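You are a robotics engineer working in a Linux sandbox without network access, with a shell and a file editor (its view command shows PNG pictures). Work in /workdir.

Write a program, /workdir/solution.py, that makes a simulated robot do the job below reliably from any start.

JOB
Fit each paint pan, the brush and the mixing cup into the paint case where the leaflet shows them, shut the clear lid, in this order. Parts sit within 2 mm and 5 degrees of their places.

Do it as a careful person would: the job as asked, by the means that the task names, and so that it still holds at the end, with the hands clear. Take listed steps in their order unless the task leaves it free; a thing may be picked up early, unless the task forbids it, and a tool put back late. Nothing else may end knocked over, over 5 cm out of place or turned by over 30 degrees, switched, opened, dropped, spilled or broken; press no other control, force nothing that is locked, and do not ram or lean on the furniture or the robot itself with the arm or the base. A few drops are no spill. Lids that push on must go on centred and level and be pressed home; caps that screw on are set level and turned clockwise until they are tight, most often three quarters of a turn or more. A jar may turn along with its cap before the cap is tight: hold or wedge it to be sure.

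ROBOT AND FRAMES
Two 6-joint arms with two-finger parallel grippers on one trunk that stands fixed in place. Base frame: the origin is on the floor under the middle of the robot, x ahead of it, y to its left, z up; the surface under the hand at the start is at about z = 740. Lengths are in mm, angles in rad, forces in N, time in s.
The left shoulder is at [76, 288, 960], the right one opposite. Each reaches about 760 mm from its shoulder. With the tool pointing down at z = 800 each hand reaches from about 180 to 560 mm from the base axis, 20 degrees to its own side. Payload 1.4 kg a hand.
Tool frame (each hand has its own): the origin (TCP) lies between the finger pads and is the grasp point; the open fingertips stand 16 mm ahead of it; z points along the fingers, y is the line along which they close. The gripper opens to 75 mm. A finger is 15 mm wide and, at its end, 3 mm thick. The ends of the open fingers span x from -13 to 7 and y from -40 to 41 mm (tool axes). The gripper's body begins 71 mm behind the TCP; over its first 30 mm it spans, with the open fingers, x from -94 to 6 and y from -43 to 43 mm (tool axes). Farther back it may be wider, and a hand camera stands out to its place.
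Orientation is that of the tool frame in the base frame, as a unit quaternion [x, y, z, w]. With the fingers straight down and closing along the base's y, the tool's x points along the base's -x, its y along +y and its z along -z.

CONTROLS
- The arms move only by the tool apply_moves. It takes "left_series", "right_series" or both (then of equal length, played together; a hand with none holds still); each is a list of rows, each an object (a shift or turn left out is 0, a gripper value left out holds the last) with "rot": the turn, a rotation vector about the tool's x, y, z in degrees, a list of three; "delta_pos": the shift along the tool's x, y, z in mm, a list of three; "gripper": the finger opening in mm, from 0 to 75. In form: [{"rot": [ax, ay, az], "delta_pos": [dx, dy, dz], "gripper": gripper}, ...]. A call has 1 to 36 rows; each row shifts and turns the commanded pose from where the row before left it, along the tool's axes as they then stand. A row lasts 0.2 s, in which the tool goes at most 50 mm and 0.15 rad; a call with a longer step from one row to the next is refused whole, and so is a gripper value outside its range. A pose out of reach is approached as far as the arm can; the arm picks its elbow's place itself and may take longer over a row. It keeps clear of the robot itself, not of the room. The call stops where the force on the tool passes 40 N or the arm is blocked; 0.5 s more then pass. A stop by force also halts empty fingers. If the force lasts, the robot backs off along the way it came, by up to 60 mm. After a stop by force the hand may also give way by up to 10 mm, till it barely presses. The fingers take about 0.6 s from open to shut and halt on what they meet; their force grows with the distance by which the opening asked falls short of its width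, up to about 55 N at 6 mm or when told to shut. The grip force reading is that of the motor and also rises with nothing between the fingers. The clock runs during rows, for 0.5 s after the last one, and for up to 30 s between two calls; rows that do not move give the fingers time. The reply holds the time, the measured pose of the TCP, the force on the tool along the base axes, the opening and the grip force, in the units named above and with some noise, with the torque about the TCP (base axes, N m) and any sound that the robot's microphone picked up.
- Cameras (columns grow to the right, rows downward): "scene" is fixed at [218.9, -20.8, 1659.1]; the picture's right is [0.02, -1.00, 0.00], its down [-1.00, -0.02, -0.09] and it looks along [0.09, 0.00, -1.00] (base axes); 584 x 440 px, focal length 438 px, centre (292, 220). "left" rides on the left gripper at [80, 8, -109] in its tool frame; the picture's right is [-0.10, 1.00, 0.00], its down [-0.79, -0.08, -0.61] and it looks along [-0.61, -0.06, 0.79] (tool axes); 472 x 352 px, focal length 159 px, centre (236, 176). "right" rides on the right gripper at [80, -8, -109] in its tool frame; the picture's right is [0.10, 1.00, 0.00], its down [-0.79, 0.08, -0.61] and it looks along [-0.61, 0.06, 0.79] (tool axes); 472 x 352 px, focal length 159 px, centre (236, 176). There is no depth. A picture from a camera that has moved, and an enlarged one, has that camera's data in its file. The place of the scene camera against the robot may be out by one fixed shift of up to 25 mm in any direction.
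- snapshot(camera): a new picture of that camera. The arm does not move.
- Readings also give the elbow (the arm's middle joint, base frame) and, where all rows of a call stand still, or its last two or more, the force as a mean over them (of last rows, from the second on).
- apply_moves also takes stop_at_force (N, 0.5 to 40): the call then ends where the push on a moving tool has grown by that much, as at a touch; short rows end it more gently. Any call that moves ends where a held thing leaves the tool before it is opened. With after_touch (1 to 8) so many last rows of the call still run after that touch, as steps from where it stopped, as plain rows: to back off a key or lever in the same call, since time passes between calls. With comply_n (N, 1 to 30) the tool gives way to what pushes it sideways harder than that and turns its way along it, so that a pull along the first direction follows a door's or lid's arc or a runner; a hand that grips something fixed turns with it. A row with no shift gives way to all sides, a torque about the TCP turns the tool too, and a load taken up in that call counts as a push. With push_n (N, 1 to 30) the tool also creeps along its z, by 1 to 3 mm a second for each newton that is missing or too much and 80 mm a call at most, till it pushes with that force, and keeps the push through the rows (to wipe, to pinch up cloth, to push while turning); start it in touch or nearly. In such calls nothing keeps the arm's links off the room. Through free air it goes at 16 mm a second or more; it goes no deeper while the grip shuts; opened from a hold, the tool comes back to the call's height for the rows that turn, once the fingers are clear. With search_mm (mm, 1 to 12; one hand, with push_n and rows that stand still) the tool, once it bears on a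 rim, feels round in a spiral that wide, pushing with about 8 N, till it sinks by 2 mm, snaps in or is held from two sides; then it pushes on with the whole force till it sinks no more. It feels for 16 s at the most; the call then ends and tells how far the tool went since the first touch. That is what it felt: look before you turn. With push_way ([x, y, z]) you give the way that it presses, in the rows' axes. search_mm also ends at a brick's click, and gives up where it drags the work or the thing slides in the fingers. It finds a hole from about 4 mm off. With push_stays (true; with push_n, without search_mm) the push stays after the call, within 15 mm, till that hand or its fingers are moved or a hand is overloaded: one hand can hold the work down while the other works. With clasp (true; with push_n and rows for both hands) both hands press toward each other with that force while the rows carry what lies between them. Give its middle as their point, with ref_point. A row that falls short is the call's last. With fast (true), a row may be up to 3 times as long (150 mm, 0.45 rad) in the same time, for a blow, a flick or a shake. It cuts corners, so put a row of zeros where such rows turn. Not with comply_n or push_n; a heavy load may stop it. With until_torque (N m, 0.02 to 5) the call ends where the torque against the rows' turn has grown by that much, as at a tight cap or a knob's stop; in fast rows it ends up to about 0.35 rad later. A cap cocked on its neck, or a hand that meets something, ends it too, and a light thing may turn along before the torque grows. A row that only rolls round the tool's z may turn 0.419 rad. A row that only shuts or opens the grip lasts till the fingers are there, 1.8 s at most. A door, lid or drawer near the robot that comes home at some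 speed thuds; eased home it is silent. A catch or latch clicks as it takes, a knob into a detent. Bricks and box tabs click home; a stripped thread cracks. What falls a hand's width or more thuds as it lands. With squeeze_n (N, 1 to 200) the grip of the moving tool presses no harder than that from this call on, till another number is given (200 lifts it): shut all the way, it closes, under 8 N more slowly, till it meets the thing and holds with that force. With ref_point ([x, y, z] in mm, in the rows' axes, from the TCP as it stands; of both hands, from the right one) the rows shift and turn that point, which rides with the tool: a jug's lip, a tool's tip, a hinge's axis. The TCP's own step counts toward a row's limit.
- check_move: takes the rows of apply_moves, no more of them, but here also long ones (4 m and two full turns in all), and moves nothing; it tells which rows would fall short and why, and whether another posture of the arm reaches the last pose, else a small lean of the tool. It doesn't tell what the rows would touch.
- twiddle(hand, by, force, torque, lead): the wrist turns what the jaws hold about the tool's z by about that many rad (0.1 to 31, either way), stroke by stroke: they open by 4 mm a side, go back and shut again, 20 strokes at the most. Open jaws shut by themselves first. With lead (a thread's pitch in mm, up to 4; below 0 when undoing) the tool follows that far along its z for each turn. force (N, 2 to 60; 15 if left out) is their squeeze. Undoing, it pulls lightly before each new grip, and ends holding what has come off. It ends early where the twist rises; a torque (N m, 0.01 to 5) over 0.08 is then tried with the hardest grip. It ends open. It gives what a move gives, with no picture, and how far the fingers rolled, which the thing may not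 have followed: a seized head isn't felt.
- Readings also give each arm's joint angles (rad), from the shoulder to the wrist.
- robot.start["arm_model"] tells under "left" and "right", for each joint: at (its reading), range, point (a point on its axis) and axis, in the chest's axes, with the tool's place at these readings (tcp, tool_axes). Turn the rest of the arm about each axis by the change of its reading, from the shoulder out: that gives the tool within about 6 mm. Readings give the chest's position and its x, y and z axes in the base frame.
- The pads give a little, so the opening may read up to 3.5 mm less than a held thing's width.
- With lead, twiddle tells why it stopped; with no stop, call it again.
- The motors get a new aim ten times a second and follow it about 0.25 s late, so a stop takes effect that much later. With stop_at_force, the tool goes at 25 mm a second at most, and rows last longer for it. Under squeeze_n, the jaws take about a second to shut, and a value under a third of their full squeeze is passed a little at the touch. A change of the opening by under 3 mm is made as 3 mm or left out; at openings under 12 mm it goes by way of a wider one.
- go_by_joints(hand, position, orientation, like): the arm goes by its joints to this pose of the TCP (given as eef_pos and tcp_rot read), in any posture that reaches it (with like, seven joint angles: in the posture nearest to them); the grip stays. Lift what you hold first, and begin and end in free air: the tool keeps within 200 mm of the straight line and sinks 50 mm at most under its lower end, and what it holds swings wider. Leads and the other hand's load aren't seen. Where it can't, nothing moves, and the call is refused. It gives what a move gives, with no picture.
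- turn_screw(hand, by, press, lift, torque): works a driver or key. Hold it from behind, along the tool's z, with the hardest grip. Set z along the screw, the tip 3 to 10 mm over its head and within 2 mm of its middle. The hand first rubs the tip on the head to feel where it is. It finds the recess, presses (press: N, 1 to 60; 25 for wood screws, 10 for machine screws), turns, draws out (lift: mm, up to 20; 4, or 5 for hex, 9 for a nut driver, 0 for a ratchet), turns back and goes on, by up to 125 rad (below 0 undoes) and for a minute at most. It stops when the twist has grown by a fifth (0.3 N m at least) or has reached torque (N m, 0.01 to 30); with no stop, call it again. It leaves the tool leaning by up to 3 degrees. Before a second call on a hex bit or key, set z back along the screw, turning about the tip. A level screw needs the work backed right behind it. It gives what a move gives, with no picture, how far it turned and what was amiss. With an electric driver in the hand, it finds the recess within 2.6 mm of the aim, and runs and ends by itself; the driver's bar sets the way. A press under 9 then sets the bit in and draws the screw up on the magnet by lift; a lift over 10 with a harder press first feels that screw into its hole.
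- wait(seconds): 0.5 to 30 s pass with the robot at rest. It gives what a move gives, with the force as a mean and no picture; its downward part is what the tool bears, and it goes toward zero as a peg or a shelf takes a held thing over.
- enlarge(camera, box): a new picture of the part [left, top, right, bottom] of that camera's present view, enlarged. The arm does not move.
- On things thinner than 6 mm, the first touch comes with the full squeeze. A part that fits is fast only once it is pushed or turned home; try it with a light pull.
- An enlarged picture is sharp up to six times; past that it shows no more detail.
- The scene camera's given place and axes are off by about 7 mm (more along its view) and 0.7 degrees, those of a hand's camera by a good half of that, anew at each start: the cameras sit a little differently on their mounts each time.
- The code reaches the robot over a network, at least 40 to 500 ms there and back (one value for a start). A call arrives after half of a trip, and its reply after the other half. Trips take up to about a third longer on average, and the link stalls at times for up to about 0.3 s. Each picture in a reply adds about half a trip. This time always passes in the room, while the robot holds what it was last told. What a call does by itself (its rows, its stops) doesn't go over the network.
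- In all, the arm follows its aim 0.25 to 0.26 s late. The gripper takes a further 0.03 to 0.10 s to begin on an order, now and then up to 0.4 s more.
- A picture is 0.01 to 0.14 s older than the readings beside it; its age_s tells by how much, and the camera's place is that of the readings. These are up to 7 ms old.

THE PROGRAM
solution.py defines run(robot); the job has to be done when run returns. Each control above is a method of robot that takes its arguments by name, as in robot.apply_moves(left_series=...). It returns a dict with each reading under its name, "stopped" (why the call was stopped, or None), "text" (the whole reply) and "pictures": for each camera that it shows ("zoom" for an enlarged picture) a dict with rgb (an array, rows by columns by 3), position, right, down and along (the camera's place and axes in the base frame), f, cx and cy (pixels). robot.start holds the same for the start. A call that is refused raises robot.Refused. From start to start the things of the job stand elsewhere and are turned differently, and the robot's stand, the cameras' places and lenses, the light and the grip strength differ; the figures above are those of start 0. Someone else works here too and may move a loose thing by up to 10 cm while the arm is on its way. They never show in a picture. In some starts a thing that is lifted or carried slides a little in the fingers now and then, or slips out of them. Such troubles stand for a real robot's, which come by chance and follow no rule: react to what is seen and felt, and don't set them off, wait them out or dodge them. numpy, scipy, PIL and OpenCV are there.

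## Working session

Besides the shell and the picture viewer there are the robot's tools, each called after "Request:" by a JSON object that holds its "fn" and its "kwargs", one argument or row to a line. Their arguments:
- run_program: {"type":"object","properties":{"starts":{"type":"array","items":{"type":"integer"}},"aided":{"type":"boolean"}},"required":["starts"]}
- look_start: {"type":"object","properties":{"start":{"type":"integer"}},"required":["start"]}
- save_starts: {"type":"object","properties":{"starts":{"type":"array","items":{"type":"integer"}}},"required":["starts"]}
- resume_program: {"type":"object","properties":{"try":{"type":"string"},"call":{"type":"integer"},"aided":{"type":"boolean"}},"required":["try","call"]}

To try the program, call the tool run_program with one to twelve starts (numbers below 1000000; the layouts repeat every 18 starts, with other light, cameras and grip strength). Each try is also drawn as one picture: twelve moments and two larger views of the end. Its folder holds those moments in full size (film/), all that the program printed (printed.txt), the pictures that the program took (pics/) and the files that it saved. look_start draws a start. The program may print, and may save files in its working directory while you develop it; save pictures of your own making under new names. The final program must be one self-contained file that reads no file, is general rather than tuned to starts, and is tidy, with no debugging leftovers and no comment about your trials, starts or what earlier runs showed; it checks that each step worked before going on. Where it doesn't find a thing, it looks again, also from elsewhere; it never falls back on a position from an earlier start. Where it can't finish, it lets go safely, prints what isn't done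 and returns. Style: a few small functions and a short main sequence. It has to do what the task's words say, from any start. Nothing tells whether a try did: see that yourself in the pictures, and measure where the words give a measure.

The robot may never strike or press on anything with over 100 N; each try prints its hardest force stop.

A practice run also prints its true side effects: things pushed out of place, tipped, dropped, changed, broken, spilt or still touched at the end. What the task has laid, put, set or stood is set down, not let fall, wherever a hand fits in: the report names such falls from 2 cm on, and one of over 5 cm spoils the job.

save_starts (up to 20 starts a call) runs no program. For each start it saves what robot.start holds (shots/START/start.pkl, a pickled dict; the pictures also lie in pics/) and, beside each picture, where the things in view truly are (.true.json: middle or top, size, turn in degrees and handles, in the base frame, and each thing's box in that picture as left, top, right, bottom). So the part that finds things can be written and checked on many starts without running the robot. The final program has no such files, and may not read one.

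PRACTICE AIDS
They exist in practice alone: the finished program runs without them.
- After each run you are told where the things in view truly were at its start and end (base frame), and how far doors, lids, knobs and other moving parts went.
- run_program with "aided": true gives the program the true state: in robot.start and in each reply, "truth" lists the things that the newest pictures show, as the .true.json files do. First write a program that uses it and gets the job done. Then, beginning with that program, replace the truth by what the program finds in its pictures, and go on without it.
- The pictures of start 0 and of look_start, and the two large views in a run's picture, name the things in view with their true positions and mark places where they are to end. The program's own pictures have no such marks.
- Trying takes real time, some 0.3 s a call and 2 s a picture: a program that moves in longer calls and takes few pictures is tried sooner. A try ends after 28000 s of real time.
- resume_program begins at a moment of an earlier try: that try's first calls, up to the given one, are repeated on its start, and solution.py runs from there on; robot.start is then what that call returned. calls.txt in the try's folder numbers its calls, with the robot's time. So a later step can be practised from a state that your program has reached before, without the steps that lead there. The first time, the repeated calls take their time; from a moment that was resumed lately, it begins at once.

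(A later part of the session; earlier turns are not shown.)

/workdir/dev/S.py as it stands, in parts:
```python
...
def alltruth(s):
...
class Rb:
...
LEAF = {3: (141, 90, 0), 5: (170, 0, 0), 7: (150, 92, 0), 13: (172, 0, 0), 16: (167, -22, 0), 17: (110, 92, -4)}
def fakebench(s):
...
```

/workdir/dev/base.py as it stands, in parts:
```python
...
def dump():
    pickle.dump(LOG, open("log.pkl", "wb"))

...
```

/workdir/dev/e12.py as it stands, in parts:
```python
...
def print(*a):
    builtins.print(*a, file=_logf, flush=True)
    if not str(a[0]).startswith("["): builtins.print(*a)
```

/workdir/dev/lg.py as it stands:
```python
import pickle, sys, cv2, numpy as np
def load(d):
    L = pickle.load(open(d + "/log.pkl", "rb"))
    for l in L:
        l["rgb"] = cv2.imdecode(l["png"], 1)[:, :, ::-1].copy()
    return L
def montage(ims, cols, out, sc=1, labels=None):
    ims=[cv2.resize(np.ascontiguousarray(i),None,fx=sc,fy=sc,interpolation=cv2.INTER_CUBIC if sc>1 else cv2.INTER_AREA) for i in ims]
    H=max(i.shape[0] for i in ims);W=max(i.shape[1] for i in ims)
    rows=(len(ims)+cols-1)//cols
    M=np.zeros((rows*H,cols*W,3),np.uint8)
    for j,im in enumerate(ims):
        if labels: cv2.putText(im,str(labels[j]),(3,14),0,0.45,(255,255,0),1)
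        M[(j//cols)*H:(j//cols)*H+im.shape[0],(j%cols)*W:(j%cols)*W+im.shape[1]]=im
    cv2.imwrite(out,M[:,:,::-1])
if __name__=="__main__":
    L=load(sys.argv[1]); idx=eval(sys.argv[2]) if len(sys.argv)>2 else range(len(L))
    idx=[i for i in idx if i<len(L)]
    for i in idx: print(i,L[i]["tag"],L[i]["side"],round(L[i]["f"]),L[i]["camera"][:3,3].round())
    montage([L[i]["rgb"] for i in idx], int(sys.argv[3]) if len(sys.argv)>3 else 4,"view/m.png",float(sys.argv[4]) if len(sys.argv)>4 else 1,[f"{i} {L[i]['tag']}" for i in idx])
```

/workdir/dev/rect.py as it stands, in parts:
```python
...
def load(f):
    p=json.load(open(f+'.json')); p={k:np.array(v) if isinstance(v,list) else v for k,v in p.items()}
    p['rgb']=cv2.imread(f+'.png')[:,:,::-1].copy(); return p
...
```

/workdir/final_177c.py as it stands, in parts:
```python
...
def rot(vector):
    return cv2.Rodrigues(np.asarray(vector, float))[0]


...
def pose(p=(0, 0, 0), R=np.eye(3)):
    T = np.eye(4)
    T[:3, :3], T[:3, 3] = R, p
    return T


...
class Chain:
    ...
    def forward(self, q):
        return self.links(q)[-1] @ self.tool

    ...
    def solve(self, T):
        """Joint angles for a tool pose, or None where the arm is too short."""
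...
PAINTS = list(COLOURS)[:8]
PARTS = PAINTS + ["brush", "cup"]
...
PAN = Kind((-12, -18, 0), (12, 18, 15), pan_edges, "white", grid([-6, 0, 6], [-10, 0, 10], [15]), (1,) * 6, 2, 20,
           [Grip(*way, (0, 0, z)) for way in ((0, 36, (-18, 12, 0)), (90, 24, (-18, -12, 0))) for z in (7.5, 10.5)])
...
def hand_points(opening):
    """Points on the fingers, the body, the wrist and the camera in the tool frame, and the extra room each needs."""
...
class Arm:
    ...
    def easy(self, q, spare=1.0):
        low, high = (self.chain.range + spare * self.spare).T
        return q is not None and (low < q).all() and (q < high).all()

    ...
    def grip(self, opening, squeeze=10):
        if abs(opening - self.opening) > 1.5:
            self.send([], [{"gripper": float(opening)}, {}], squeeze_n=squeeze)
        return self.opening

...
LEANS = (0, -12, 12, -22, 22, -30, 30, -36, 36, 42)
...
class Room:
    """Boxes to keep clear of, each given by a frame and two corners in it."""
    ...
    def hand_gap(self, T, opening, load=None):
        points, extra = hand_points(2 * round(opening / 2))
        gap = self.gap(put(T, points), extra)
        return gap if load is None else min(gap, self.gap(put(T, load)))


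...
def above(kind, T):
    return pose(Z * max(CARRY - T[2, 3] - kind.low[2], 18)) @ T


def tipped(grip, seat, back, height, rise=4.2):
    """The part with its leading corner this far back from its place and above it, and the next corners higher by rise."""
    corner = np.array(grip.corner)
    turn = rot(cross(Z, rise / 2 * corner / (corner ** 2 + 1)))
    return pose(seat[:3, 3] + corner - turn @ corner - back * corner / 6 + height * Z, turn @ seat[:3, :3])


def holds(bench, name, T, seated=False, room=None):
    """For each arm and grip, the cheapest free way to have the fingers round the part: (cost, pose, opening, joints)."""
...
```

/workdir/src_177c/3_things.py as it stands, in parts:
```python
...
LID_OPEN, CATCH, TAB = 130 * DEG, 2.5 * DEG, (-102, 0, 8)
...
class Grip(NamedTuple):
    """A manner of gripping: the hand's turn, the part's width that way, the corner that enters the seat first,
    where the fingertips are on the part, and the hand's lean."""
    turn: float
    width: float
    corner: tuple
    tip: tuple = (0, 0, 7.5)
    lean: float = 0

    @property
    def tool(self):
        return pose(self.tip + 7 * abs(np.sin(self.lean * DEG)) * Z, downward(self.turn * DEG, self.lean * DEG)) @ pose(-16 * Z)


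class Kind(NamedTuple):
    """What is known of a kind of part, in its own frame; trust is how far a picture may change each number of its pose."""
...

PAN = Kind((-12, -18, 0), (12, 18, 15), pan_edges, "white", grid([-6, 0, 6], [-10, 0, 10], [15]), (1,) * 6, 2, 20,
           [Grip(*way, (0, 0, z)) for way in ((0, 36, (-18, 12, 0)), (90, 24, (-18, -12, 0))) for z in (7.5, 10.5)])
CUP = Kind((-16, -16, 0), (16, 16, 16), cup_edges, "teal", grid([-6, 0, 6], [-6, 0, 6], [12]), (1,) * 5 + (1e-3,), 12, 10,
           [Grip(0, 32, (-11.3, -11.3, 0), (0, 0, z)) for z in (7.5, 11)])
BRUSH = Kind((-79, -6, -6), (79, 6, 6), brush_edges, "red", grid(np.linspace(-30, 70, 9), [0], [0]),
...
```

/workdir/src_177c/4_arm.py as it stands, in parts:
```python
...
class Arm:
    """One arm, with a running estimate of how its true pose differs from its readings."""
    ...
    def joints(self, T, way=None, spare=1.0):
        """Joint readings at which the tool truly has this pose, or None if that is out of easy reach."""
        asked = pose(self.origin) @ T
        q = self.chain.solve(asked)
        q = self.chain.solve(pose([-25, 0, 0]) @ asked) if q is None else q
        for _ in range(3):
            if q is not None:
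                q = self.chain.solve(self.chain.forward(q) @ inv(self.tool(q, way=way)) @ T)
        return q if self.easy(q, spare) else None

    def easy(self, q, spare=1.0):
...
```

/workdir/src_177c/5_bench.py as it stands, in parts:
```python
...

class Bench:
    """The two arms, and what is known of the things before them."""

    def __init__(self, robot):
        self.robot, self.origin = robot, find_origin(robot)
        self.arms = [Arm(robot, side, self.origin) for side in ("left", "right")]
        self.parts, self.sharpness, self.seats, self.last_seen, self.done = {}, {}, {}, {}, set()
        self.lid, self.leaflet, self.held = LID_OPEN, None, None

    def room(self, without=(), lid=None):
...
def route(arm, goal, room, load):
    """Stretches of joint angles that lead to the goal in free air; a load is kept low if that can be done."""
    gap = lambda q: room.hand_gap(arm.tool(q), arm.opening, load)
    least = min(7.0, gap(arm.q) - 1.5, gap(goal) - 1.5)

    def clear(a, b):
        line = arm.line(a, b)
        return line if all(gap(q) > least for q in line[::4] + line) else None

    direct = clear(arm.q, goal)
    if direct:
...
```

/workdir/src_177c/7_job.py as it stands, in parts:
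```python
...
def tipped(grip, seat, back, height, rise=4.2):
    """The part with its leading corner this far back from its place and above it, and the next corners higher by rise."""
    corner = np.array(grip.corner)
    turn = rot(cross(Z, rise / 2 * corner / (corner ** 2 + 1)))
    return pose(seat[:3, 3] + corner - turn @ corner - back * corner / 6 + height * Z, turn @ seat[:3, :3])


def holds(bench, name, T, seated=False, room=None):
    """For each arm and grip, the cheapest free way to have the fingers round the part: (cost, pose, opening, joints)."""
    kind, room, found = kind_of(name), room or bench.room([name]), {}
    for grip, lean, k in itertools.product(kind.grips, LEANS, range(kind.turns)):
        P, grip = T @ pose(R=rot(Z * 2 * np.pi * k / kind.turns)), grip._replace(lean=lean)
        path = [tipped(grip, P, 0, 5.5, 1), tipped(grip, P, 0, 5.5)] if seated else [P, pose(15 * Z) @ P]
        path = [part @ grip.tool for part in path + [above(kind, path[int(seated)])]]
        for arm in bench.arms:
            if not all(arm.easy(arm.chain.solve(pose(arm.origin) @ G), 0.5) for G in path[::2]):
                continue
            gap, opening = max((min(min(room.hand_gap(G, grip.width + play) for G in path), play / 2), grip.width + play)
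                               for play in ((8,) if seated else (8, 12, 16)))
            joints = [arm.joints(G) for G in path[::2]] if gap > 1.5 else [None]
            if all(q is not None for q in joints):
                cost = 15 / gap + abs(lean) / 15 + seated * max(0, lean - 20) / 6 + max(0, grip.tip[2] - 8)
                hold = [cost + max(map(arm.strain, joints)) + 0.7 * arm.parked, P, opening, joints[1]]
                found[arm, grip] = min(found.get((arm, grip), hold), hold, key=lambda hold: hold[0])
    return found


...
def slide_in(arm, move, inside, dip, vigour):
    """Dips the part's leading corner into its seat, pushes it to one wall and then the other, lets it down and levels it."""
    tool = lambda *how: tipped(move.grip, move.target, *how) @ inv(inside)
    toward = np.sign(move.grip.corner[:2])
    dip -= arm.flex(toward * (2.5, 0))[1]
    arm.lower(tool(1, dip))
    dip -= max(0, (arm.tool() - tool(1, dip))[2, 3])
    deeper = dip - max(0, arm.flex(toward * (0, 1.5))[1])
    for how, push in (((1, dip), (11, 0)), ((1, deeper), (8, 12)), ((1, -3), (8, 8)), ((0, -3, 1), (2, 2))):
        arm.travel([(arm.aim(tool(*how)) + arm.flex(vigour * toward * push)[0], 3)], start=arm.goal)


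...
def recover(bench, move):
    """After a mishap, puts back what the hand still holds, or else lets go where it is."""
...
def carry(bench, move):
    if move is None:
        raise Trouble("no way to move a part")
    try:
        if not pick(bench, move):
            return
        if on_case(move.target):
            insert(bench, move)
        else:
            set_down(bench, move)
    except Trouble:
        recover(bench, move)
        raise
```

```bash
cd /workdir && cat > dev/t17.py <<'E'
exec(open("/workdir/dev/S.py").read())
Rb.wait = lambda self, seconds: self.start
for s in (17,143):
    b=fakebench(17) if s==17 else None
    if b is None:
        LEAF[143]=LEAF[17]; b=fakebench(143)
    print(s,b.origin, b.arms[0].chain.range[2])
    for name in PAINTS:
        room=b.room([name])
        for arm in b.arms:
          for g in PAN.grips[:2]:
            row=[]
            for lean in sorted(LEANS):
                best=None
                for k in range(2):
                    P=b.seats[name]@pose(R=rot(Z*np.pi*k)); grip=g._replace(lean=lean)
                    path=[tipped(grip,P,0,5.5,1),tipped(grip,P,0,5.5)]; path=[p@grip.tool for p in path+[above(PAN,path[1])]]
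                    q=[arm.chain.solve(pose(arm.origin)@G) for G in path]
                    if q[1] is not None and arm.easy(q[1],0.2):
                        gap=min(room.hand_gap(G,44) for G in path)
                        if gap>1.5: row.append(f"l{lean}/{k}:"+"/".join("--" if x is None else f"{x[2]:.2f}" for x in q)+f" g{gap:.0f}")
            if row and name in ("orange","purple","brown","black"): print(name,arm.side,g.tip[2]," ".join(row))
        b.parts[name]=b.seats[name]; b.done.add(name)
E
python dev/t17.py; grep -l . runs/*start{17,35,53,71,89,107,125,143}/printed.txt
```

```text
17 [565. 100. 756.] [0.03 3.05]
orange left 7.5 l-22/0:0.76/1.01/1.00 g4 l-12/0:0.74/1.03/1.01 g4 l-12/1:--/0.53/0.45 g7 l0/0:0.63/1.01/0.98 g5 l0/1:--/0.82/0.79 g6 l12/0:--/0.92/0.89 g6 l12/1:0.47/0.97/0.94 g6 l22/0:--/0.78/0.74 g7 l22/1:0.67/1.04/1.01 g6 l30/0:--/0.59/0.52 g7 l30/1:0.75/1.06/1.04 g6 l36/1:0.78/1.06/1.04 g6 l42/1:0.79/1.05/1.03 g6
orange left 10.5 l-22/0:0.76/1.01/1.00 g4 l-12/0:0.74/1.03/1.01 g4 l-12/1:--/0.53/0.45 g7 l0/0:0.62/1.01/0.98 g5 l0/1:--/0.83/0.79 g7 l12/0:--/0.92/0.89 g7 l12/1:0.46/0.97/0.94 g6 l22/0:--/0.78/0.74 g7 l22/1:0.66/1.04/1.01 g6 l30/0:--/0.59/0.52 g8 l30/1:0.74/1.06/1.04 g6 l36/1:0.78/1.06/1.04 g6 l42/1:0.79/1.05/1.03 g6
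purple left 7.5 l-22/0:0.63/0.99/0.98 g3 l-12/0:--/0.92/0.90 g4 l0/0:--/0.74/0.71 g5 l12/1:--/0.55/0.47 g6 l22/1:--/0.83/0.79 g6 l30/1:--/0.95/0.93 g6 l36/1:0.59/1.02/1.01 g6
purple left 10.5 l-22/0:0.63/0.99/0.98 g4 l-12/0:--/0.92/0.90 g4 l0/0:--/0.74/0.71 g5 l12/1:--/0.55/0.47 g6 l22/1:--/0.83/0.79 g6 l30/1:--/0.96/0.93 g6 l36/1:0.58/1.03/1.01 g6 l42/1:0.72/1.08/1.07 g2
brown left 7.5 l-22/0:0.49/0.94/0.93 g3 l-12/0:--/0.84/0.82 g4 l0/0:--/0.57/0.52 g5 l22/1:--/0.70/0.66 g6 l30/1:--/0.88/0.85 g6 l36/1:0.37/0.97/0.95 g6
brown left 10.5 l-22/0:0.48/0.95/0.94 g4 l-12/0:--/0.84/0.82 g4 l0/0:--/0.58/0.52 g5 l22/1:--/0.70/0.66 g6 l30/1:--/0.88/0.85 g6 l36/1:0.36/0.97/0.95 g6
brown right 7.5 l-36/1:--/0.53/0.50 g7
brown right 10.5 l-36/1:--/0.53/0.50 g8
black left 7.5 l-22/0:--/0.87/0.86 g3 l-12/0:--/0.72/0.70 g4 l22/1:--/0.48/0.40 g6 l30/1:--/0.77/0.74 g6 l36/1:--/0.89/0.87 g6
black left 10.5 l-22/0:--/0.88/0.87 g4 l-12/0:--/0.73/0.70 g4 l22/1:--/0.49/0.40 g6 l30/1:--/0.77/0.74 g6 l36/1:--/0.89/0.87 g6
black right 7.5 l-36/1:0.54/0.71/0.69 g7 l-30/1:--/0.58/0.54 g7
black right 10.5 l-36/1:0.54/0.71/0.69 g9 l-30/1:--/0.58/0.53 g8
143 [565. 100. 756.] [0.03 3.05]
orange left 7.5 l-22/0:0.77/1.01/1.00 g4 l-12/0:0.74/1.03/1.01 g4 l-12/1:--/0.53/0.46 g7 l0/0:0.63/1.01/0.98 g5 l0/1:--/0.83/0.79 g6 l12/0:--/0.92/0.89 g6 l12/1:0.47/0.97/0.94 g6 l22/0:--/0.79/0.74 g7 l22/1:0.67/1.04/1.01 g6 l30/0:--/0.59/0.53 g7 l30/1:0.75/1.06/1.04 g6 l36/1:0.78/1.06/1.04 g6 l42/1:0.80/1.05/1.03 g6
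orange left 10.5 l-22/0:0.76/1.01/1.00 g4 l-12/0:0.74/1.03/1.01 g4 l-12/1:--/0.54/0.46 g7 l0/0:0.63/1.01/0.98 g5 l0/1:--/0.83/0.79 g7 l12/0:--/0.92/0.89 g7 l12/1:0.46/0.97/0.94 g6 l22/0:--/0.79/0.74 g7 l22/1:0.67/1.04/1.01 g6 l30/0:--/0.59/0.53 g8 l30/1:0.75/1.06/1.04 g6 l36/1:0.78/1.06/1.04 g6 l42/1:0.79/1.05/1.03 g6
purple left 7.5 l-22/0:0.63/0.99/0.98 g3 l-12/0:--/0.92/0.90 g4 l0/0:--/0.74/0.71 g5 l12/1:--/0.55/0.48 g6 l22/1:--/0.83/0.79 g6 l30/1:--/0.95/0.93 g6 l36/1:0.59/1.02/1.01 g6
purple left 10.5 l-22/0:0.63/0.99/0.99 g4 l-12/0:--/0.92/0.90 g4 l0/0:--/0.74/0.71 g5 l12/1:--/0.55/0.48 g6 l22/1:--/0.83/0.79 g6 l30/1:--/0.96/0.93 g6 l36/1:0.58/1.03/1.01 g6 l42/1:0.72/1.08/1.07 g2
brown left 7.5 l-22/0:0.49/0.94/0.93 g3 l-12/0:--/0.84/0.82 g4 l0/0:--/0.58/0.52 g5 l22/1:--/0.70/0.66 g6 l30/1:--/0.88/0.85 g6 l36/1:0.38/0.97/0.95 g6
brown left 10.5 l-22/0:0.49/0.95/0.94 g4 l-12/0:--/0.84/0.82 g4 l0/0:--/0.58/0.53 g5 l22/1:--/0.70/0.66 g6 l30/1:--/0.88/0.85 g6 l36/1:0.37/0.97/0.95 g6
brown right 7.5 l-36/1:--/0.54/0.51 g7
brown right 10.5 l-36/1:--/0.54/0.50 g8
black left 7.5 l-22/0:--/0.87/0.86 g3 l-12/0:--/0.72/0.70 g4 l22/1:--/0.49/0.40 g6 l30/1:--/0.77/0.74 g6 l36/1:--/0.89/0.87 g6
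black left 10.5 l-22/0:--/0.88/0.87 g4 l-12/0:--/0.73/0.70 g4 l22/1:--/0.49/0.41 g6 l30/1:--/0.77/0.74 g6 l36/1:--/0.89/0.87 g6
black right 7.5 l-36/1:0.54/0.72/0.70 g7 l-30/1:--/0.58/0.54 g7
black right 10.5 l-36/1:0.54/0.72/0.70 g9 l-30/1:--/0.58/0.54 g8
runs/013_start17/printed.txt
runs/018_start17/printed.txt
runs/019_start17/printed.txt
runs/020_start17/printed.txt
runs/021_start17/printed.txt
runs/022_start17/printed.txt
runs/023_start17/printed.txt
runs/034_start17/printed.txt
runs/035_start17/printed.txt
runs/028_start53/printed.txt
runs/029_start71/printed.txt
runs/033_start89/printed.txt
runs/037_start107/printed.txt
runs/038_start107/printed.txt
runs/039_start125/printed.txt
runs/042_start143/printed.txtgrep: runs/*start35/printed.txt: No such file or directory
```

```bash
cd /workdir && cat > dev/t17.py <<'E'
exec(open("/workdir/dev/S.py").read())
Rb.wait = lambda self, seconds: self.start
for s in (17,):
    b=fakebench(17)
    for name in PAINTS:
        room=b.room([name])
        if name in ("orange","purple","brown","black"):
          print(name, sorted((round(h[0],1),a.side[0],g.width,g.tip[2],g.lean) for (a,g),h in holds(b,name,b.seats[name],True).items())[:8])
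          for arm in b.arms:
           for g in PAN.grips[:1]:
            row=[]
            for lean in sorted(LEANS):
                for k in range(2):
                    P=b.seats[name]@pose(R=rot(Z*np.pi*k)); grip=g._replace(lean=lean)
                    path=[tipped(grip,P,0,5.5,np.array([r,1,0]))@grip.tool for r in (1,2,2.5,3,4.2)]+[tipped(grip,P,0,5.5)@grip.tool]
                    q=[arm.chain.solve(pose(arm.origin)@G) for G in path]
                    if q[-1] is not None and arm.easy(q[-1],0.2):
                        gap=min(room.hand_gap(G,44) for G in path)
                        row.append(f"l{lean}/{k}:"+"/".join("--" if x is None else f"{x[2]:.2f}" for x in q)+f" g{gap:.1f}")
            print("  ",arm.side,"\n      ".join(row))
        b.parts[name]=b.seats[name]; b.done.add(name)
E
python dev/t17.py
```

```text
orange [(np.float64(8.8), 'l', 36, 7.5, -12), (np.float64(9.2), 'l', 36, 7.5, -22), (np.float64(9.4), 'l', 36, 7.5, 0), (np.float64(9.7), 'l', 36, 7.5, 22), (np.float64(10.8), 'l', 24, 10.5, 22), (np.float64(11.0), 'l', 36, 7.5, 30), (np.float64(11.3), 'l', 36, 10.5, -12), (np.float64(11.6), 'l', 36, 10.5, -22)]
   left l-36/0:0.72/0.80/0.84/0.88/0.96/0.90 g-7.6
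      l-30/0:0.75/0.84/0.87/0.91/0.99/0.96 g0.5
      l-22/0:0.76/0.85/0.90/0.93/1.02/1.01 g3.8
      l-12/0:0.74/0.84/0.88/0.92/1.01/1.03 g3.9
      l-12/1:--/--/--/--/--/0.53 g6.4
      l0/0:0.63/0.75/0.81/0.85/0.96/1.01 g4.5
      l0/1:--/--/0.28/0.48/0.67/0.82 g5.8
      l12/0:--/0.54/0.62/0.69/0.82/0.92 g5.4
      l12/1:0.47/0.65/0.71/0.77/0.89/0.97 g5.9
      l22/0:--/--/--/0.26/0.60/0.78 g6.5
      l22/1:0.67/0.79/0.84/0.88/0.99/1.04 g6.0
      l30/0:--/--/--/--/--/0.59 g6.5
      l30/1:0.75/0.85/0.90/0.94/1.03/1.06 g6.1
      l36/1:0.78/0.88/0.92/0.96/1.05/1.06 g5.8
      l42/1:0.79/0.89/0.93/0.97/1.05/1.05 g5.4
   right 
purple [(np.float64(11.9), 'l', 36, 7.5, -22), (np.float64(12.8), 'l', 24, 10.5, 30), (np.float64(13.3), 'l', 36, 7.5, 36), (np.float64(13.6), 'l', 24, 10.5, 36), (np.float64(13.6), 'l', 36, 10.5, -22), (np.float64(14.7), 'l', 24, 10.5, 42), (np.float64(15.9), 'r', 24, 10.5, 42), (np.float64(19.5), 'l', 36, 10.5, 42)]
   left l-36/0:0.78/0.86/0.89/0.92/1.00/1.02 g-11.5
      l-30/0:0.73/0.82/0.86/0.90/0.98/1.02 g-9.4
      l-22/0:0.63/0.74/0.79/0.83/0.92/0.99 g3.3
      l-12/0:--/0.54/0.62/0.68/0.81/0.92 g3.9
      l0/0:--/--/--/--/0.50/0.74 g4.5
      l12/1:--/--/--/--/--/0.55 g5.9
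      l22/1:--/--/--/0.37/0.62/0.83 g6.0
      l30/1:--/0.56/0.63/0.70/0.82/0.95 g6.1
      l36/1:0.59/0.72/0.77/0.82/0.92/1.02 g5.8
      l42/1:0.72/0.82/0.86/0.91/0.99/1.08 g-0.9
   right 
brown [(np.float64(13.5), 'l', 24, 10.5, 30), (np.float64(13.9), 'l', 24, 10.5, 36), (np.float64(14.7), 'r', 24, 10.5, 36), (np.float64(14.9), 'l', 24, 10.5, 42), (np.float64(15.2), 'r', 24, 10.5, 42)]
   left l-36/0:0.74/0.82/0.85/0.89/0.96/1.01 g-11.5
      l-30/0:0.66/0.76/0.80/0.84/0.93/0.99 g-9.4
      l-22/0:0.49/0.64/0.69/0.75/0.85/0.94 g3.3
      l-12/0:--/--/0.38/0.51/0.68/0.84 g3.9
      l0/0:--/--/--/--/--/0.57 g4.5
      l22/1:--/--/--/--/--/0.70 g6.0
      l30/1:--/--/0.40/0.52/0.69/0.88 g6.1
      l36/1:0.37/0.59/0.66/0.71/0.83/0.97 g5.8
      l42/1:0.63/0.74/0.79/0.84/0.93/1.04 g-6.6
   right l-36/1:--/0.49/0.56/0.62/0.74/0.53 g6.3
black [(np.float64(13.9), 'r', 24, 10.5, 30), (np.float64(14.0), 'r', 24, 10.5, 36), (np.float64(14.5), 'l', 24, 10.5, 36), (np.float64(14.9), 'r', 24, 10.5, 42), (np.float64(15.1), 'l', 24, 10.5, 42)]
   left l-36/0:0.66/0.75/0.79/0.83/0.91/0.97 g-11.5
      l-30/0:0.54/0.67/0.72/0.76/0.86/0.94 g-9.4
      l-22/0:--/0.45/0.54/0.62/0.75/0.87 g3.3
      l-12/0:--/--/--/--/0.46/0.72 g3.9
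      l22/1:--/--/--/--/--/0.48 g6.0
      l30/1:--/--/--/--/0.47/0.77 g6.1
      l36/1:--/--/0.45/0.55/0.71/0.89 g5.8
      l42/1:0.46/0.62/0.68/0.74/0.84/0.98 g-6.6
   right l-36/1:0.54/0.66/0.71/0.75/0.84/0.71 g6.3
      l-30/1:--/0.52/0.59/0.65/0.77/0.58 g6.3
```

```bash
cd /workdir && cat > dev/t_body2.py <<'E'
exec(open("/workdir/dev/S.py").read())
rows=pickle.load(open("/workdir/dev/body_rows.pkl","rb"))
print(len(rows))
for op in (76,52):
  pts,extra=hand_points(op)
  for boxes in ([],[(np.eye(4),(-50,s*288-70,908),(150,s*288+70,1060)) for s in (-1,1)],[(np.eye(4),(-300,-430,908),(163,430,1000))]):
    room=Room([(np.eye(4),(-300,-430,812),(163,430,908))]+boxes)
    g=np.array([room.hand_gap(r[2],op) for r in rows]); print(op,len(boxes),np.percentile(g,[0,5,25,50,75,90,95,98,100]))
for r in rows[:14]: print(round(r[0],1),r[1],r[2][:3,3].round(),"z",r[2][:3,2],"x",r[2][:3,0],r[3].round(),r[4].round())
# nearest parts
for s in range(18):
    o,P=alltruth(s)
    print(s,o[:2],[(n,(P[n][:2,3]+o[:2]).round().tolist()) for n in PARTS if n in P and P[n][0,3]+o[0]<260])
E
python dev/t_body2.py
```

```text
375
76 0 [-52.53 -35.53 -18.54  -9.51  -4.34  -1.58   1.02   4.51  47.72]
76 2 [-52.82 -45.54 -23.22 -11.37  -5.27  -2.47  -1.44   0.04   5.78]
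76 1 [-52.53 -49.15 -33.38 -16.66  -6.52  -3.13  -2.02  -1.06   0.64]
52 0 [-52.53 -35.53 -16.92  -5.23   5.53   8.81   9.85  11.27  49.  ]
52 2 [-52.53 -44.18 -21.77  -8.03   4.32   8.25   9.62  10.42  11.47]
52 1 [-52.53 -49.15 -31.62 -16.37   2.97   8.06   9.45  10.15  11.47]
47.7 right [ 236. -297.  880.] z [ 0.13 -0.01 -0.99] x [-0.99  0.11 -0.13] [  7. -62. -62.] [ 214. -358.  941.]
42.6 left [222. 297. 880.] z [ 0.01 -0.   -1.  ] x [-1.    0.08 -0.01] [  7. -62. -62.] [209. 236. 942.]
26.0 right [ 226. -208.  880.] z [ 0.27  0.05 -0.96] x [-0.95 -0.18 -0.27] [  7.  62. -62.] [ 191. -151.  938.]
26.0 left [235. 209. 880.] z [ 0.25 -0.1  -0.96] x [-0.89  0.35 -0.27] [  7. -62. -62.] [190. 160. 938.]
14.2 right [ 241. -355.  880.] z [ 0.33 -0.3  -0.9 ] x [-0.67  0.6  -0.44] [  6. -58. -54.] [ 180. -378.  925.]
9.8 left [226. 311. 820.] z [ 0.02  0.01 -1.  ] x [-0.92 -0.39 -0.02] [ 105.  -24. -105.] [137. 247. 923.]
7.6 left [273. 271. 880.] z [ 0.48 -0.06 -0.87] x [-0.87  0.1  -0.49] [ 105.  -24. -105.] [128. 264. 921.]
5.8 left [196. 226. 790.] z [-0.46 -0.4  -0.79] x [-0.6  -0.52  0.61] [  6.  50. -24.] [170. 270. 813.]
3.1 right [ 180. -338.  820.] z [-0.12 -0.02 -0.99] x [-0.98 -0.16  0.12] [ 6. 43.  6.] [ 166. -297.  815.]
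3.1 left [193. 370. 820.] z [-0.4   0.17 -0.9 ] x [-0.83  0.36  0.44] [  6. -42.  12.] [166. 336. 812.]
2.8 right [ 179. -167.  820.] z [-0.35 -0.02 -0.93] x [-0.93 -0.06  0.36] [ 6. 42. 12.] [ 166. -126.  811.]
2.5 right [ 227. -271.  820.] z [ 0.08  0.02 -1.  ] x [-0.96 -0.28 -0.09] [ 105.  -24. -105.] [ 125. -326.  916.]
2.2 left [200. 108. 790.] z [-0.38 -0.47 -0.8 ] x [-0.5  -0.62  0.6 ] [  6.  50. -24.] [167. 146. 813.]
2.1 right [ 210. -162.  880.] z [ 0.28  0.18 -0.94] x [-0.8  -0.51 -0.33] [  6.  53. -34.] [ 167. -127.  910.]
0 [415.   0.] [('brown', [231.0, -43.0])]
1 [415. -50.] [('yellow', [213.0, -135.0]), ('black', [254.0, 18.0])]
2 [415. 100.] [('red', [228.0, 178.0]), ('brown', [213.0, 8.0]), ('brush', [231.0, 427.0])]
3 [465. 100.] []
4 [465.   0.] []
5 [465.   0.] []
6 [515. 100.] []
7 [465. 100.] []
8 [415.  50.] [('green', [225.0, 319.0]), ('purple', [224.0, 64.0]), ('brown', [210.0, 220.0])]
9 [465.  50.] []
10 [465.  50.] []
11 [415. -50.] []
12 [465. 100.] []
13 [415.   0.] []
14 [415. 100.] [('orange', [250.0, 296.0]), ('blue', [225.0, 180.0])]
15 [465. 100.] []
16 [465.   0.] [('purple', [254.0, -19.0])]
17 [565. 100.] []
```

```bash
cd /workdir && python - <<'E'
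import re
def sub(f,a,b):
    s=open(f).read(); assert s.count(a)==1,(f,a,s.count(a)); open(f,"w").write(s.replace(a,b))
f="src/3_things.py"
sub(f,'''    """A manner of gripping: the hand's turn, the part's width that way, the corner that enters the seat first,
    where the fingertips are on the part, and the hand's lean."""
    turn: float
    width: float
    corner: tuple
    tip: tuple = (0, 0, 7.5)
    lean: float = 0
''','''    """A manner of gripping: the hand's turn, the part's width that way, the corner that enters the seat first,
    where the fingertips are on the part, its drawback on the table and in the seat, how much higher than the first
    the next corners still are when the part is let go (which lengthens the arm's reach), and the hand's lean."""
    turn: float
    width: float
    corner: tuple
    tip: tuple = (0, 0, 7.5)
    drawback: tuple = (0, 0)
    rest: tuple = (1, 1, 0)
    lean: float = 0
''')
sub(f,'''           [Grip(*way, (0, 0, z)) for way in ((0, 36, (-18, 12, 0)), (90, 24, (-18, -12, 0))) for z in (7.5, 10.5)])
''','''           [ENDS, ENDS._replace(tip=(0, 0, 10.5), drawback=(2.5, 2.5)), ENDS._replace(rest=(3.2, 1, 0), drawback=(0, 3.5)),
            SIDES, SIDES._replace(tip=(0, 0, 10.5), drawback=(2.5, 12))])
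''')
sub(f,'''PAN = Kind(''','''ENDS, SIDES = Grip(0, 36, (-18, 12, 0)), Grip(90, 24, (-18, -12, 0))
PAN = Kind(''')
sub(f,'''[Grip(0, 32, (-11.3, -11.3, 0), (0, 0, z)) for z in (7.5, 11)])''','''[Grip(0, 32, (-11.3, -11.3, 0)), Grip(0, 32, (-11.3, -11.3, 0), (0, 0, 11), (3, 3))])''')
f="src/7_job.py"
sub(f,"rise / 2 * corner / (corner ** 2 + 1)","corner * rise / (2 * corner ** 2 + 2)")
sub(f,"[tipped(grip, P, 0, 5.5, 1), tipped","[tipped(grip, P, 0, 5.5, grip.rest), tipped")
sub(f,'''seated * max(0, lean - 20) / 6 + max(0, grip.tip[2] - 8)
                hold = [cost + max(map(arm.strain, joints)) + 0.7 * arm.parked, P, opening, joints[1]]
''','''seated * max(0, lean - 20) / 6 + grip.drawback[seated]
                cost += max(map(arm.strain, joints)) + 0.7 * arm.parked + 2 * bench.failed.count((name, arm, grip))
                hold = [cost, P, opening, joints[1]]
''')
sub(f,"((0, -3, 1), (2, 2))","((0, -3, move.grip.rest), (2, 2))")
sub(f,'''    except Trouble:
        recover(bench, move)
''','''    except Trouble:
        bench.failed.append(move[:3])
        recover(bench, move)
''')
f="src/5_bench.py"
sub(f,"self.lid, self.leaflet, self.held = LID_OPEN, None, None","self.lid, self.leaflet, self.held, self.failed = LID_OPEN, None, None, []")
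sub(f,'''class Bench:
''','''TRUNK = Room([(np.eye(4), (-300, -430, 812), (163, 430, 1000))])


class Bench:
''')
sub(f,"gap = lambda q: room.hand_gap(arm.tool(q), arm.opening, load)","gap = lambda q: min(room.hand_gap(arm.tool(q), arm.opening, load), arm.trunk_gap(q) + 3)")
f="src/4_arm.py"
sub(f,'''        return q if self.easy(q, spare) else None
''','''        return q if self.easy(q, spare) and self.trunk_gap(q) > 4 * spare else None

    def trunk_gap(self, q):
        """The hand's distance from the robot's body by the readings, which is how the robot judges it."""
        return TRUNK.hand_gap(self.chain.forward(q), 75)
''')
E
cat > dev/t_near.py <<'E'
exec(open("/workdir/dev/S.py").read())
Rb.wait = lambda self, seconds: self.start
import os
# calibrations from logs
fixes={"left":[],"right":[]}
if not os.path.exists("/workdir/dev/fixes.pkl"):
    for f in sorted(glob.glob("/workdir/runs/0[2-4]*/log.pkl"))[-40:]:
        L=pickle.load(open(f,"rb"))
        for side in fixes:
            k=[x for x in L if x["side"]==side]
            if k and len(k[-1]["fix"])==26 and len(L)>40:
                s=int(f.split("start")[1].split("/")[0]); o=alltruth(s%18)[0]
                fixes[side].append((k[-1]["fix"],k[-1]["origin"]-o))
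    pickle.dump(fixes,open("/workdir/dev/fixes.pkl","wb"))
fixes=pickle.load(open("/workdir/dev/fixes.pkl","rb")); print(len(fixes["left"]))
s=int(sys.argv[1]); OP=int(sys.argv[2]); H=int(sys.argv[3])
TRUNK=Room([(np.eye(4), (-300, -430, 812), (163, 430, H))])
Arm.trunk_gap=lambda self,q: TRUNK.hand_gap(self.chain.forward(q), OP) if OP else 99
b=fakebench(s); o=b.origin.copy()
for name in PARTS:
    if name in b.parts and b.parts[name][0,3]+o[0]<260:
        out=[]
        for i in range(0,len(fixes["left"]),3):
            for a in b.arms:
                a.fix=fixes[a.side][i][0].copy(); a.fix[a.LOCAL]=0; a.origin=b.origin=o+fixes[a.side][i][1]
            h=holds(b,name,b.parts[name])
            k=min(h,key=lambda k:h[k][0],default=None)
            out.append("NONE" if k is None else f"{len(h)}:{k[0].side[0]}{k[1].width}l{k[1].lean}c{h[k][0]:.0f}")
        print(s,OP,H,name," ".join(out))
    if name in b.parts: b.parts[name]=b.seats[name]
E
python dev/t_near.py 1 0 908; for s in 0 1 2 8 14; do for c in "0 908" "75 1000" "52 908"; do echo $s $c; done; done | OMP_NUM_THREADS=1 xargs -P 2 -L 1 python dev/t_near.py | sort -k1,1n -k4,4 -k2,2n
```

```text
34
1 0 908 yellow 5:r24l-30c7 10:r24l-30c6 8:r24l-30c6 5:r24l-30c8 1:r24l-36c13 5:r24l-30c6 3:r24l-30c12 5:r24l-30c6 5:r24l-30c6 5:r24l-30c6 5:r24l-30c6 5:r24l-30c6
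1 0 908 black 50:l24l0c2 50:l24l0c3 47:l24l0c2 50:l24l0c3 44:l24l0c3 50:l24l0c2 50:l24l0c2 50:l24l0c2 50:l24l0c2 50:l24l0c2 50:l24l0c2 45:l24l0c2
0 0 908 brown 52:l36l0c3 52:r36l0c2 52:r36l0c2 52:l36l0c3 30:l36l0c4 52:l36l0c3 52:l36l0c3 52:l36l0c3 52:l36l0c3 52:l36l0c3 52:r36l0c2 52:l36l0c3
0 52 908 brown 35:l36l0c3 43:r36l0c2 35:r36l0c2 29:l36l0c3 30:l36l0c4 43:l36l0c3 26:l36l0c3 32:l36l0c3 43:l36l0c3 46:l36l0c3 35:l36l0c3 29:r36l0c3
0 75 1000 brown 2:l24l-22c8 10:l36l0c3 11:r36l30c5 11:l36l0c3 18:l36l0c4 4:r24l-22c7 8:l36l0c3 2:l24l-22c8 4:r24l-22c7 4:r24l-22c7 2:l24l-22c8 5:r36l42c6
1 0 908 black 50:l24l0c2 50:l24l0c3 47:l24l0c2 50:l24l0c3 44:l24l0c3 50:l24l0c2 50:l24l0c2 50:l24l0c2 50:l24l0c2 50:l24l0c2 50:l24l0c2 45:l24l0c2
1 52 908 black 47:l24l0c2 50:l24l0c3 44:l24l0c2 47:l24l0c3 44:l24l0c3 50:l24l0c2 47:l24l0c2 47:l24l0c2 50:l24l0c2 50:l24l0c2 47:l24l0c2 42:l24l0c2
1 75 1000 black 47:l24l0c2 50:l24l0c3 44:l24l0c2 45:l24l0c3 44:l24l0c3 50:l24l0c2 47:l24l0c2 47:l24l0c2 50:l24l0c2 50:l24l0c2 47:l24l0c2 42:l24l0c2
1 0 908 yellow 5:r24l-30c7 10:r24l-30c6 8:r24l-30c6 5:r24l-30c8 1:r24l-36c13 5:r24l-30c6 3:r24l-30c12 5:r24l-30c6 5:r24l-30c6 5:r24l-30c6 5:r24l-30c6 5:r24l-30c6
1 52 908 yellow 2:l36l-30c12 4:r24l-30c6 5:r24l-30c6 2:l36l-30c12 1:r24l-36c13 5:r24l-30c6 1:r24l-36c13 2:l36l-30c12 5:r24l-30c6 5:r24l-30c6 2:l36l-30c12 4:r24l-30c6
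1 75 1000 yellow 2:l36l-30c12 4:r24l-30c6 4:r24l-30c6 2:l36l-30c12 1:r24l-36c13 5:r24l-30c6 1:r24l-36c13 2:l36l-30c12 5:r24l-30c6 5:r24l-30c6 2:l36l-30c12 4:r24l-30c6
2 0 908 brown 9:r24l-30c7 15:r24l-30c5 20:r24l-30c5 7:r24l-36c8 2:r24l-36c8 9:r24l-30c6 7:r24l-36c8 11:r24l-30c5 9:r24l-30c6 11:r24l-30c5 17:r24l-30c5 11:r24l-30c5
2 52 908 brown 7:r24l-36c8 10:r24l-30c5 7:r24l-30c5 5:r24l-36c8 2:r24l-36c8 9:r24l-30c6 5:r24l-36c8 7:l24l-30c8 9:r24l-30c6 9:r24l-30c5 7:l24l-30c7 9:r24l-30c5
2 75 1000 brown 7:r24l-36c8 10:r24l-30c5 4:r24l-30c5 5:r24l-36c8 2:r24l-36c8 9:r24l-30c6 5:r24l-36c8 7:l24l-30c8 9:r24l-30c6 9:r24l-30c5 7:l24l-30c7 9:r24l-30c5
2 0 908 brush 16:l12l0c8 16:l12l0c8 16:l12l0c8 16:l12l0c8 16:l12l0c8 16:l12l0c8 16:l12l0c8 16:l12l0c8 16:l12l0c8 16:l12l0c8 16:l12l0c8 16:l12l0c8
2 52 908 brush 16:l12l0c8 16:l12l0c8 15:l12l0c8 16:l12l0c8 16:l12l0c8 16:l12l0c8 16:l12l0c8 16:l12l0c8 16:l12l0c8 16:l12l0c8 16:l12l0c8 16:l12l0c8
2 75 1000 brush 7:l12l-22c10 6:l12l-12c10 6:l12l-12c9 6:l12l-12c10 6:l12l-12c10 7:l12l-22c10 7:l12l-22c10 6:l12l-22c10 6:l12l-22c10 6:l12l-22c10 7:l12l-22c10 6:l12l-22c10
2 0 908 red 11:l24l-22c4 18:l24l-12c3 18:l24l-12c3 9:l24l-22c4 7:l36l-30c5 11:l24l-22c4 9:l24l-22c4 16:l24l-22c4 11:l24l-22c4 16:l24l-22c4 18:l24l-12c4 16:l24l-22c4
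2 52 908 red 7:l24l-22c4 12:l24l-12c3 9:l24l-22c4 7:l24l-22c4 7:l36l-30c5 9:l24l-22c4 7:l24l-22c4 7:l24l-22c4 9:l24l-22c4 9:l24l-22c4 10:l24l-22c4 11:l24l-22c4
2 75 1000 red 7:l24l-22c4 12:l24l-12c3 7:l24l-22c4 7:l24l-22c4 7:l36l-30c5 7:l24l-22c4 7:l24l-22c4 7:l24l-22c4 7:l24l-22c4 7:l24l-22c4 10:l24l-22c4 7:l24l-22c4
8 0 908 brown 8:l24l-36c5 16:l24l-30c5 19:l36l-30c5 8:l24l-36c5 8:l36l-36c7 10:l24l-36c5 8:l24l-36c5 16:l24l-36c5 10:l24l-36c5 16:l24l-36c5 16:l24l-30c5 16:l24l-36c5
8 52 908 brown 8:l24l-36c5 16:l24l-30c5 11:l24l-36c5 8:l24l-36c5 8:l36l-36c7 10:l24l-36c5 8:l24l-36c5 7:l24l-36c5 8:l24l-36c5 13:l24l-36c5 7:l24l-30c5 11:l24l-36c5
8 75 1000 brown 8:l24l-36c5 16:l24l-30c5 11:l24l-36c5 8:l24l-36c5 8:l36l-36c7 10:l24l-36c5 8:l24l-36c5 7:l24l-36c5 8:l24l-36c5 13:l24l-36c5 7:l24l-30c5 11:l24l-36c5
8 0 908 green 11:l36l-30c5 14:l24l-22c4 14:l36l-22c4 11:l24l-30c5 9:l24l-30c5 11:l36l-30c5 11:l24l-30c5 11:l24l-22c5 11:l36l-30c5 11:l24l-22c4 14:l24l-22c4 14:l24l-22c4
8 52 908 green 11:l36l-30c5 14:l24l-22c4 9:l36l-30c5 11:l24l-30c5 9:l24l-30c5 11:l36l-30c5 11:l24l-30c5 11:l24l-22c5 11:l36l-30c5 11:l24l-22c4 11:l24l-22c4 11:l24l-22c4
8 75 1000 green 11:l36l-30c5 14:l24l-22c4 9:l36l-30c5 11:l24l-30c5 9:l24l-30c5 11:l36l-30c5 11:l24l-30c5 11:l24l-22c5 11:l36l-30c5 11:l24l-22c4 11:l24l-22c4 11:l24l-22c4
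8 0 908 purple 46:l24l0c2 49:l24l0c2 49:l24l0c2 46:l24l0c2 41:l36l-30c6 49:l24l0c2 46:l24l0c3 52:l24l0c2 49:l24l0c2 49:l24l0c2 52:l24l0c2 46:l24l0c2
8 52 908 purple 24:l24l0c2 32:l24l0c2 26:r24l0c3 32:l24l0c2 41:l36l-30c6 49:l24l0c2 32:l24l0c3 27:l24l0c2 43:l24l0c2 33:r24l0c3 29:l24l0c2 23:r24l0c3
8 75 1000 purple 12:l36l-30c5 12:l36l-22c4 12:l36l-30c5 12:l36l-30c5 9:l36l-30c6 15:l36l-30c5 12:l36l-30c5 15:l36l-30c5 15:l36l-30c5 12:l36l-30c5 15:l36l-22c4 9:l36l-30c5
14 0 908 blue 13:l36l-22c5 18:l36l-22c4 21:l36l-22c4 13:l24l-30c5 7:l24l-30c5 13:l36l-22c5 10:l24l-30c5 13:l36l-22c4 13:l36l-22c5 13:l36l-22c4 18:l36l-22c4 13:l36l-22c4
14 52 908 blue 10:l36l-22c5 12:l36l-22c4 10:l24l-30c5 10:l24l-30c5 7:l24l-30c5 13:l36l-22c5 10:l24l-30c5 10:l36l-22c4 13:l36l-22c5 10:l36l-22c4 10:l36l-22c4 10:l24l-30c5
14 75 1000 blue 10:l36l-22c5 12:l36l-22c4 7:l24l-30c5 10:l24l-30c5 7:l24l-30c5 10:l36l-22c5 10:l24l-30c5 10:l36l-22c4 10:l36l-22c5 10:l36l-22c4 10:l36l-22c4 7:l24l-30c5
14 0 908 orange 39:l36l0c3 41:l36l0c3 41:l24l-12c3 39:l36l0c3 39:l36l0c3 39:l36l0c3 39:l36l0c3 41:l36l0c3 39:l36l0c3 41:l36l0c3 41:l36l0c3 41:l36l0c4
14 52 908 orange 39:l36l0c3 41:l36l0c3 39:l36l0c4 39:l36l0c3 39:l36l0c3 39:l36l0c3 39:l36l0c3 39:l36l0c3 39:l36l0c3 39:l36l0c3 39:l36l0c3 39:l36l0c4
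14 75 1000 orange 33:l36l0c3 38:l36l0c3 39:l36l0c4 33:l36l0c3 39:l36l0c3 39:l36l0c3 33:l36l0c3 33:l36l0c3 39:l36l0c3 39:l36l0c3 33:l36l0c3 39:l36l0c4
34
34
34
34
34
34
34
34
34
34
34
34
34
34
34
```

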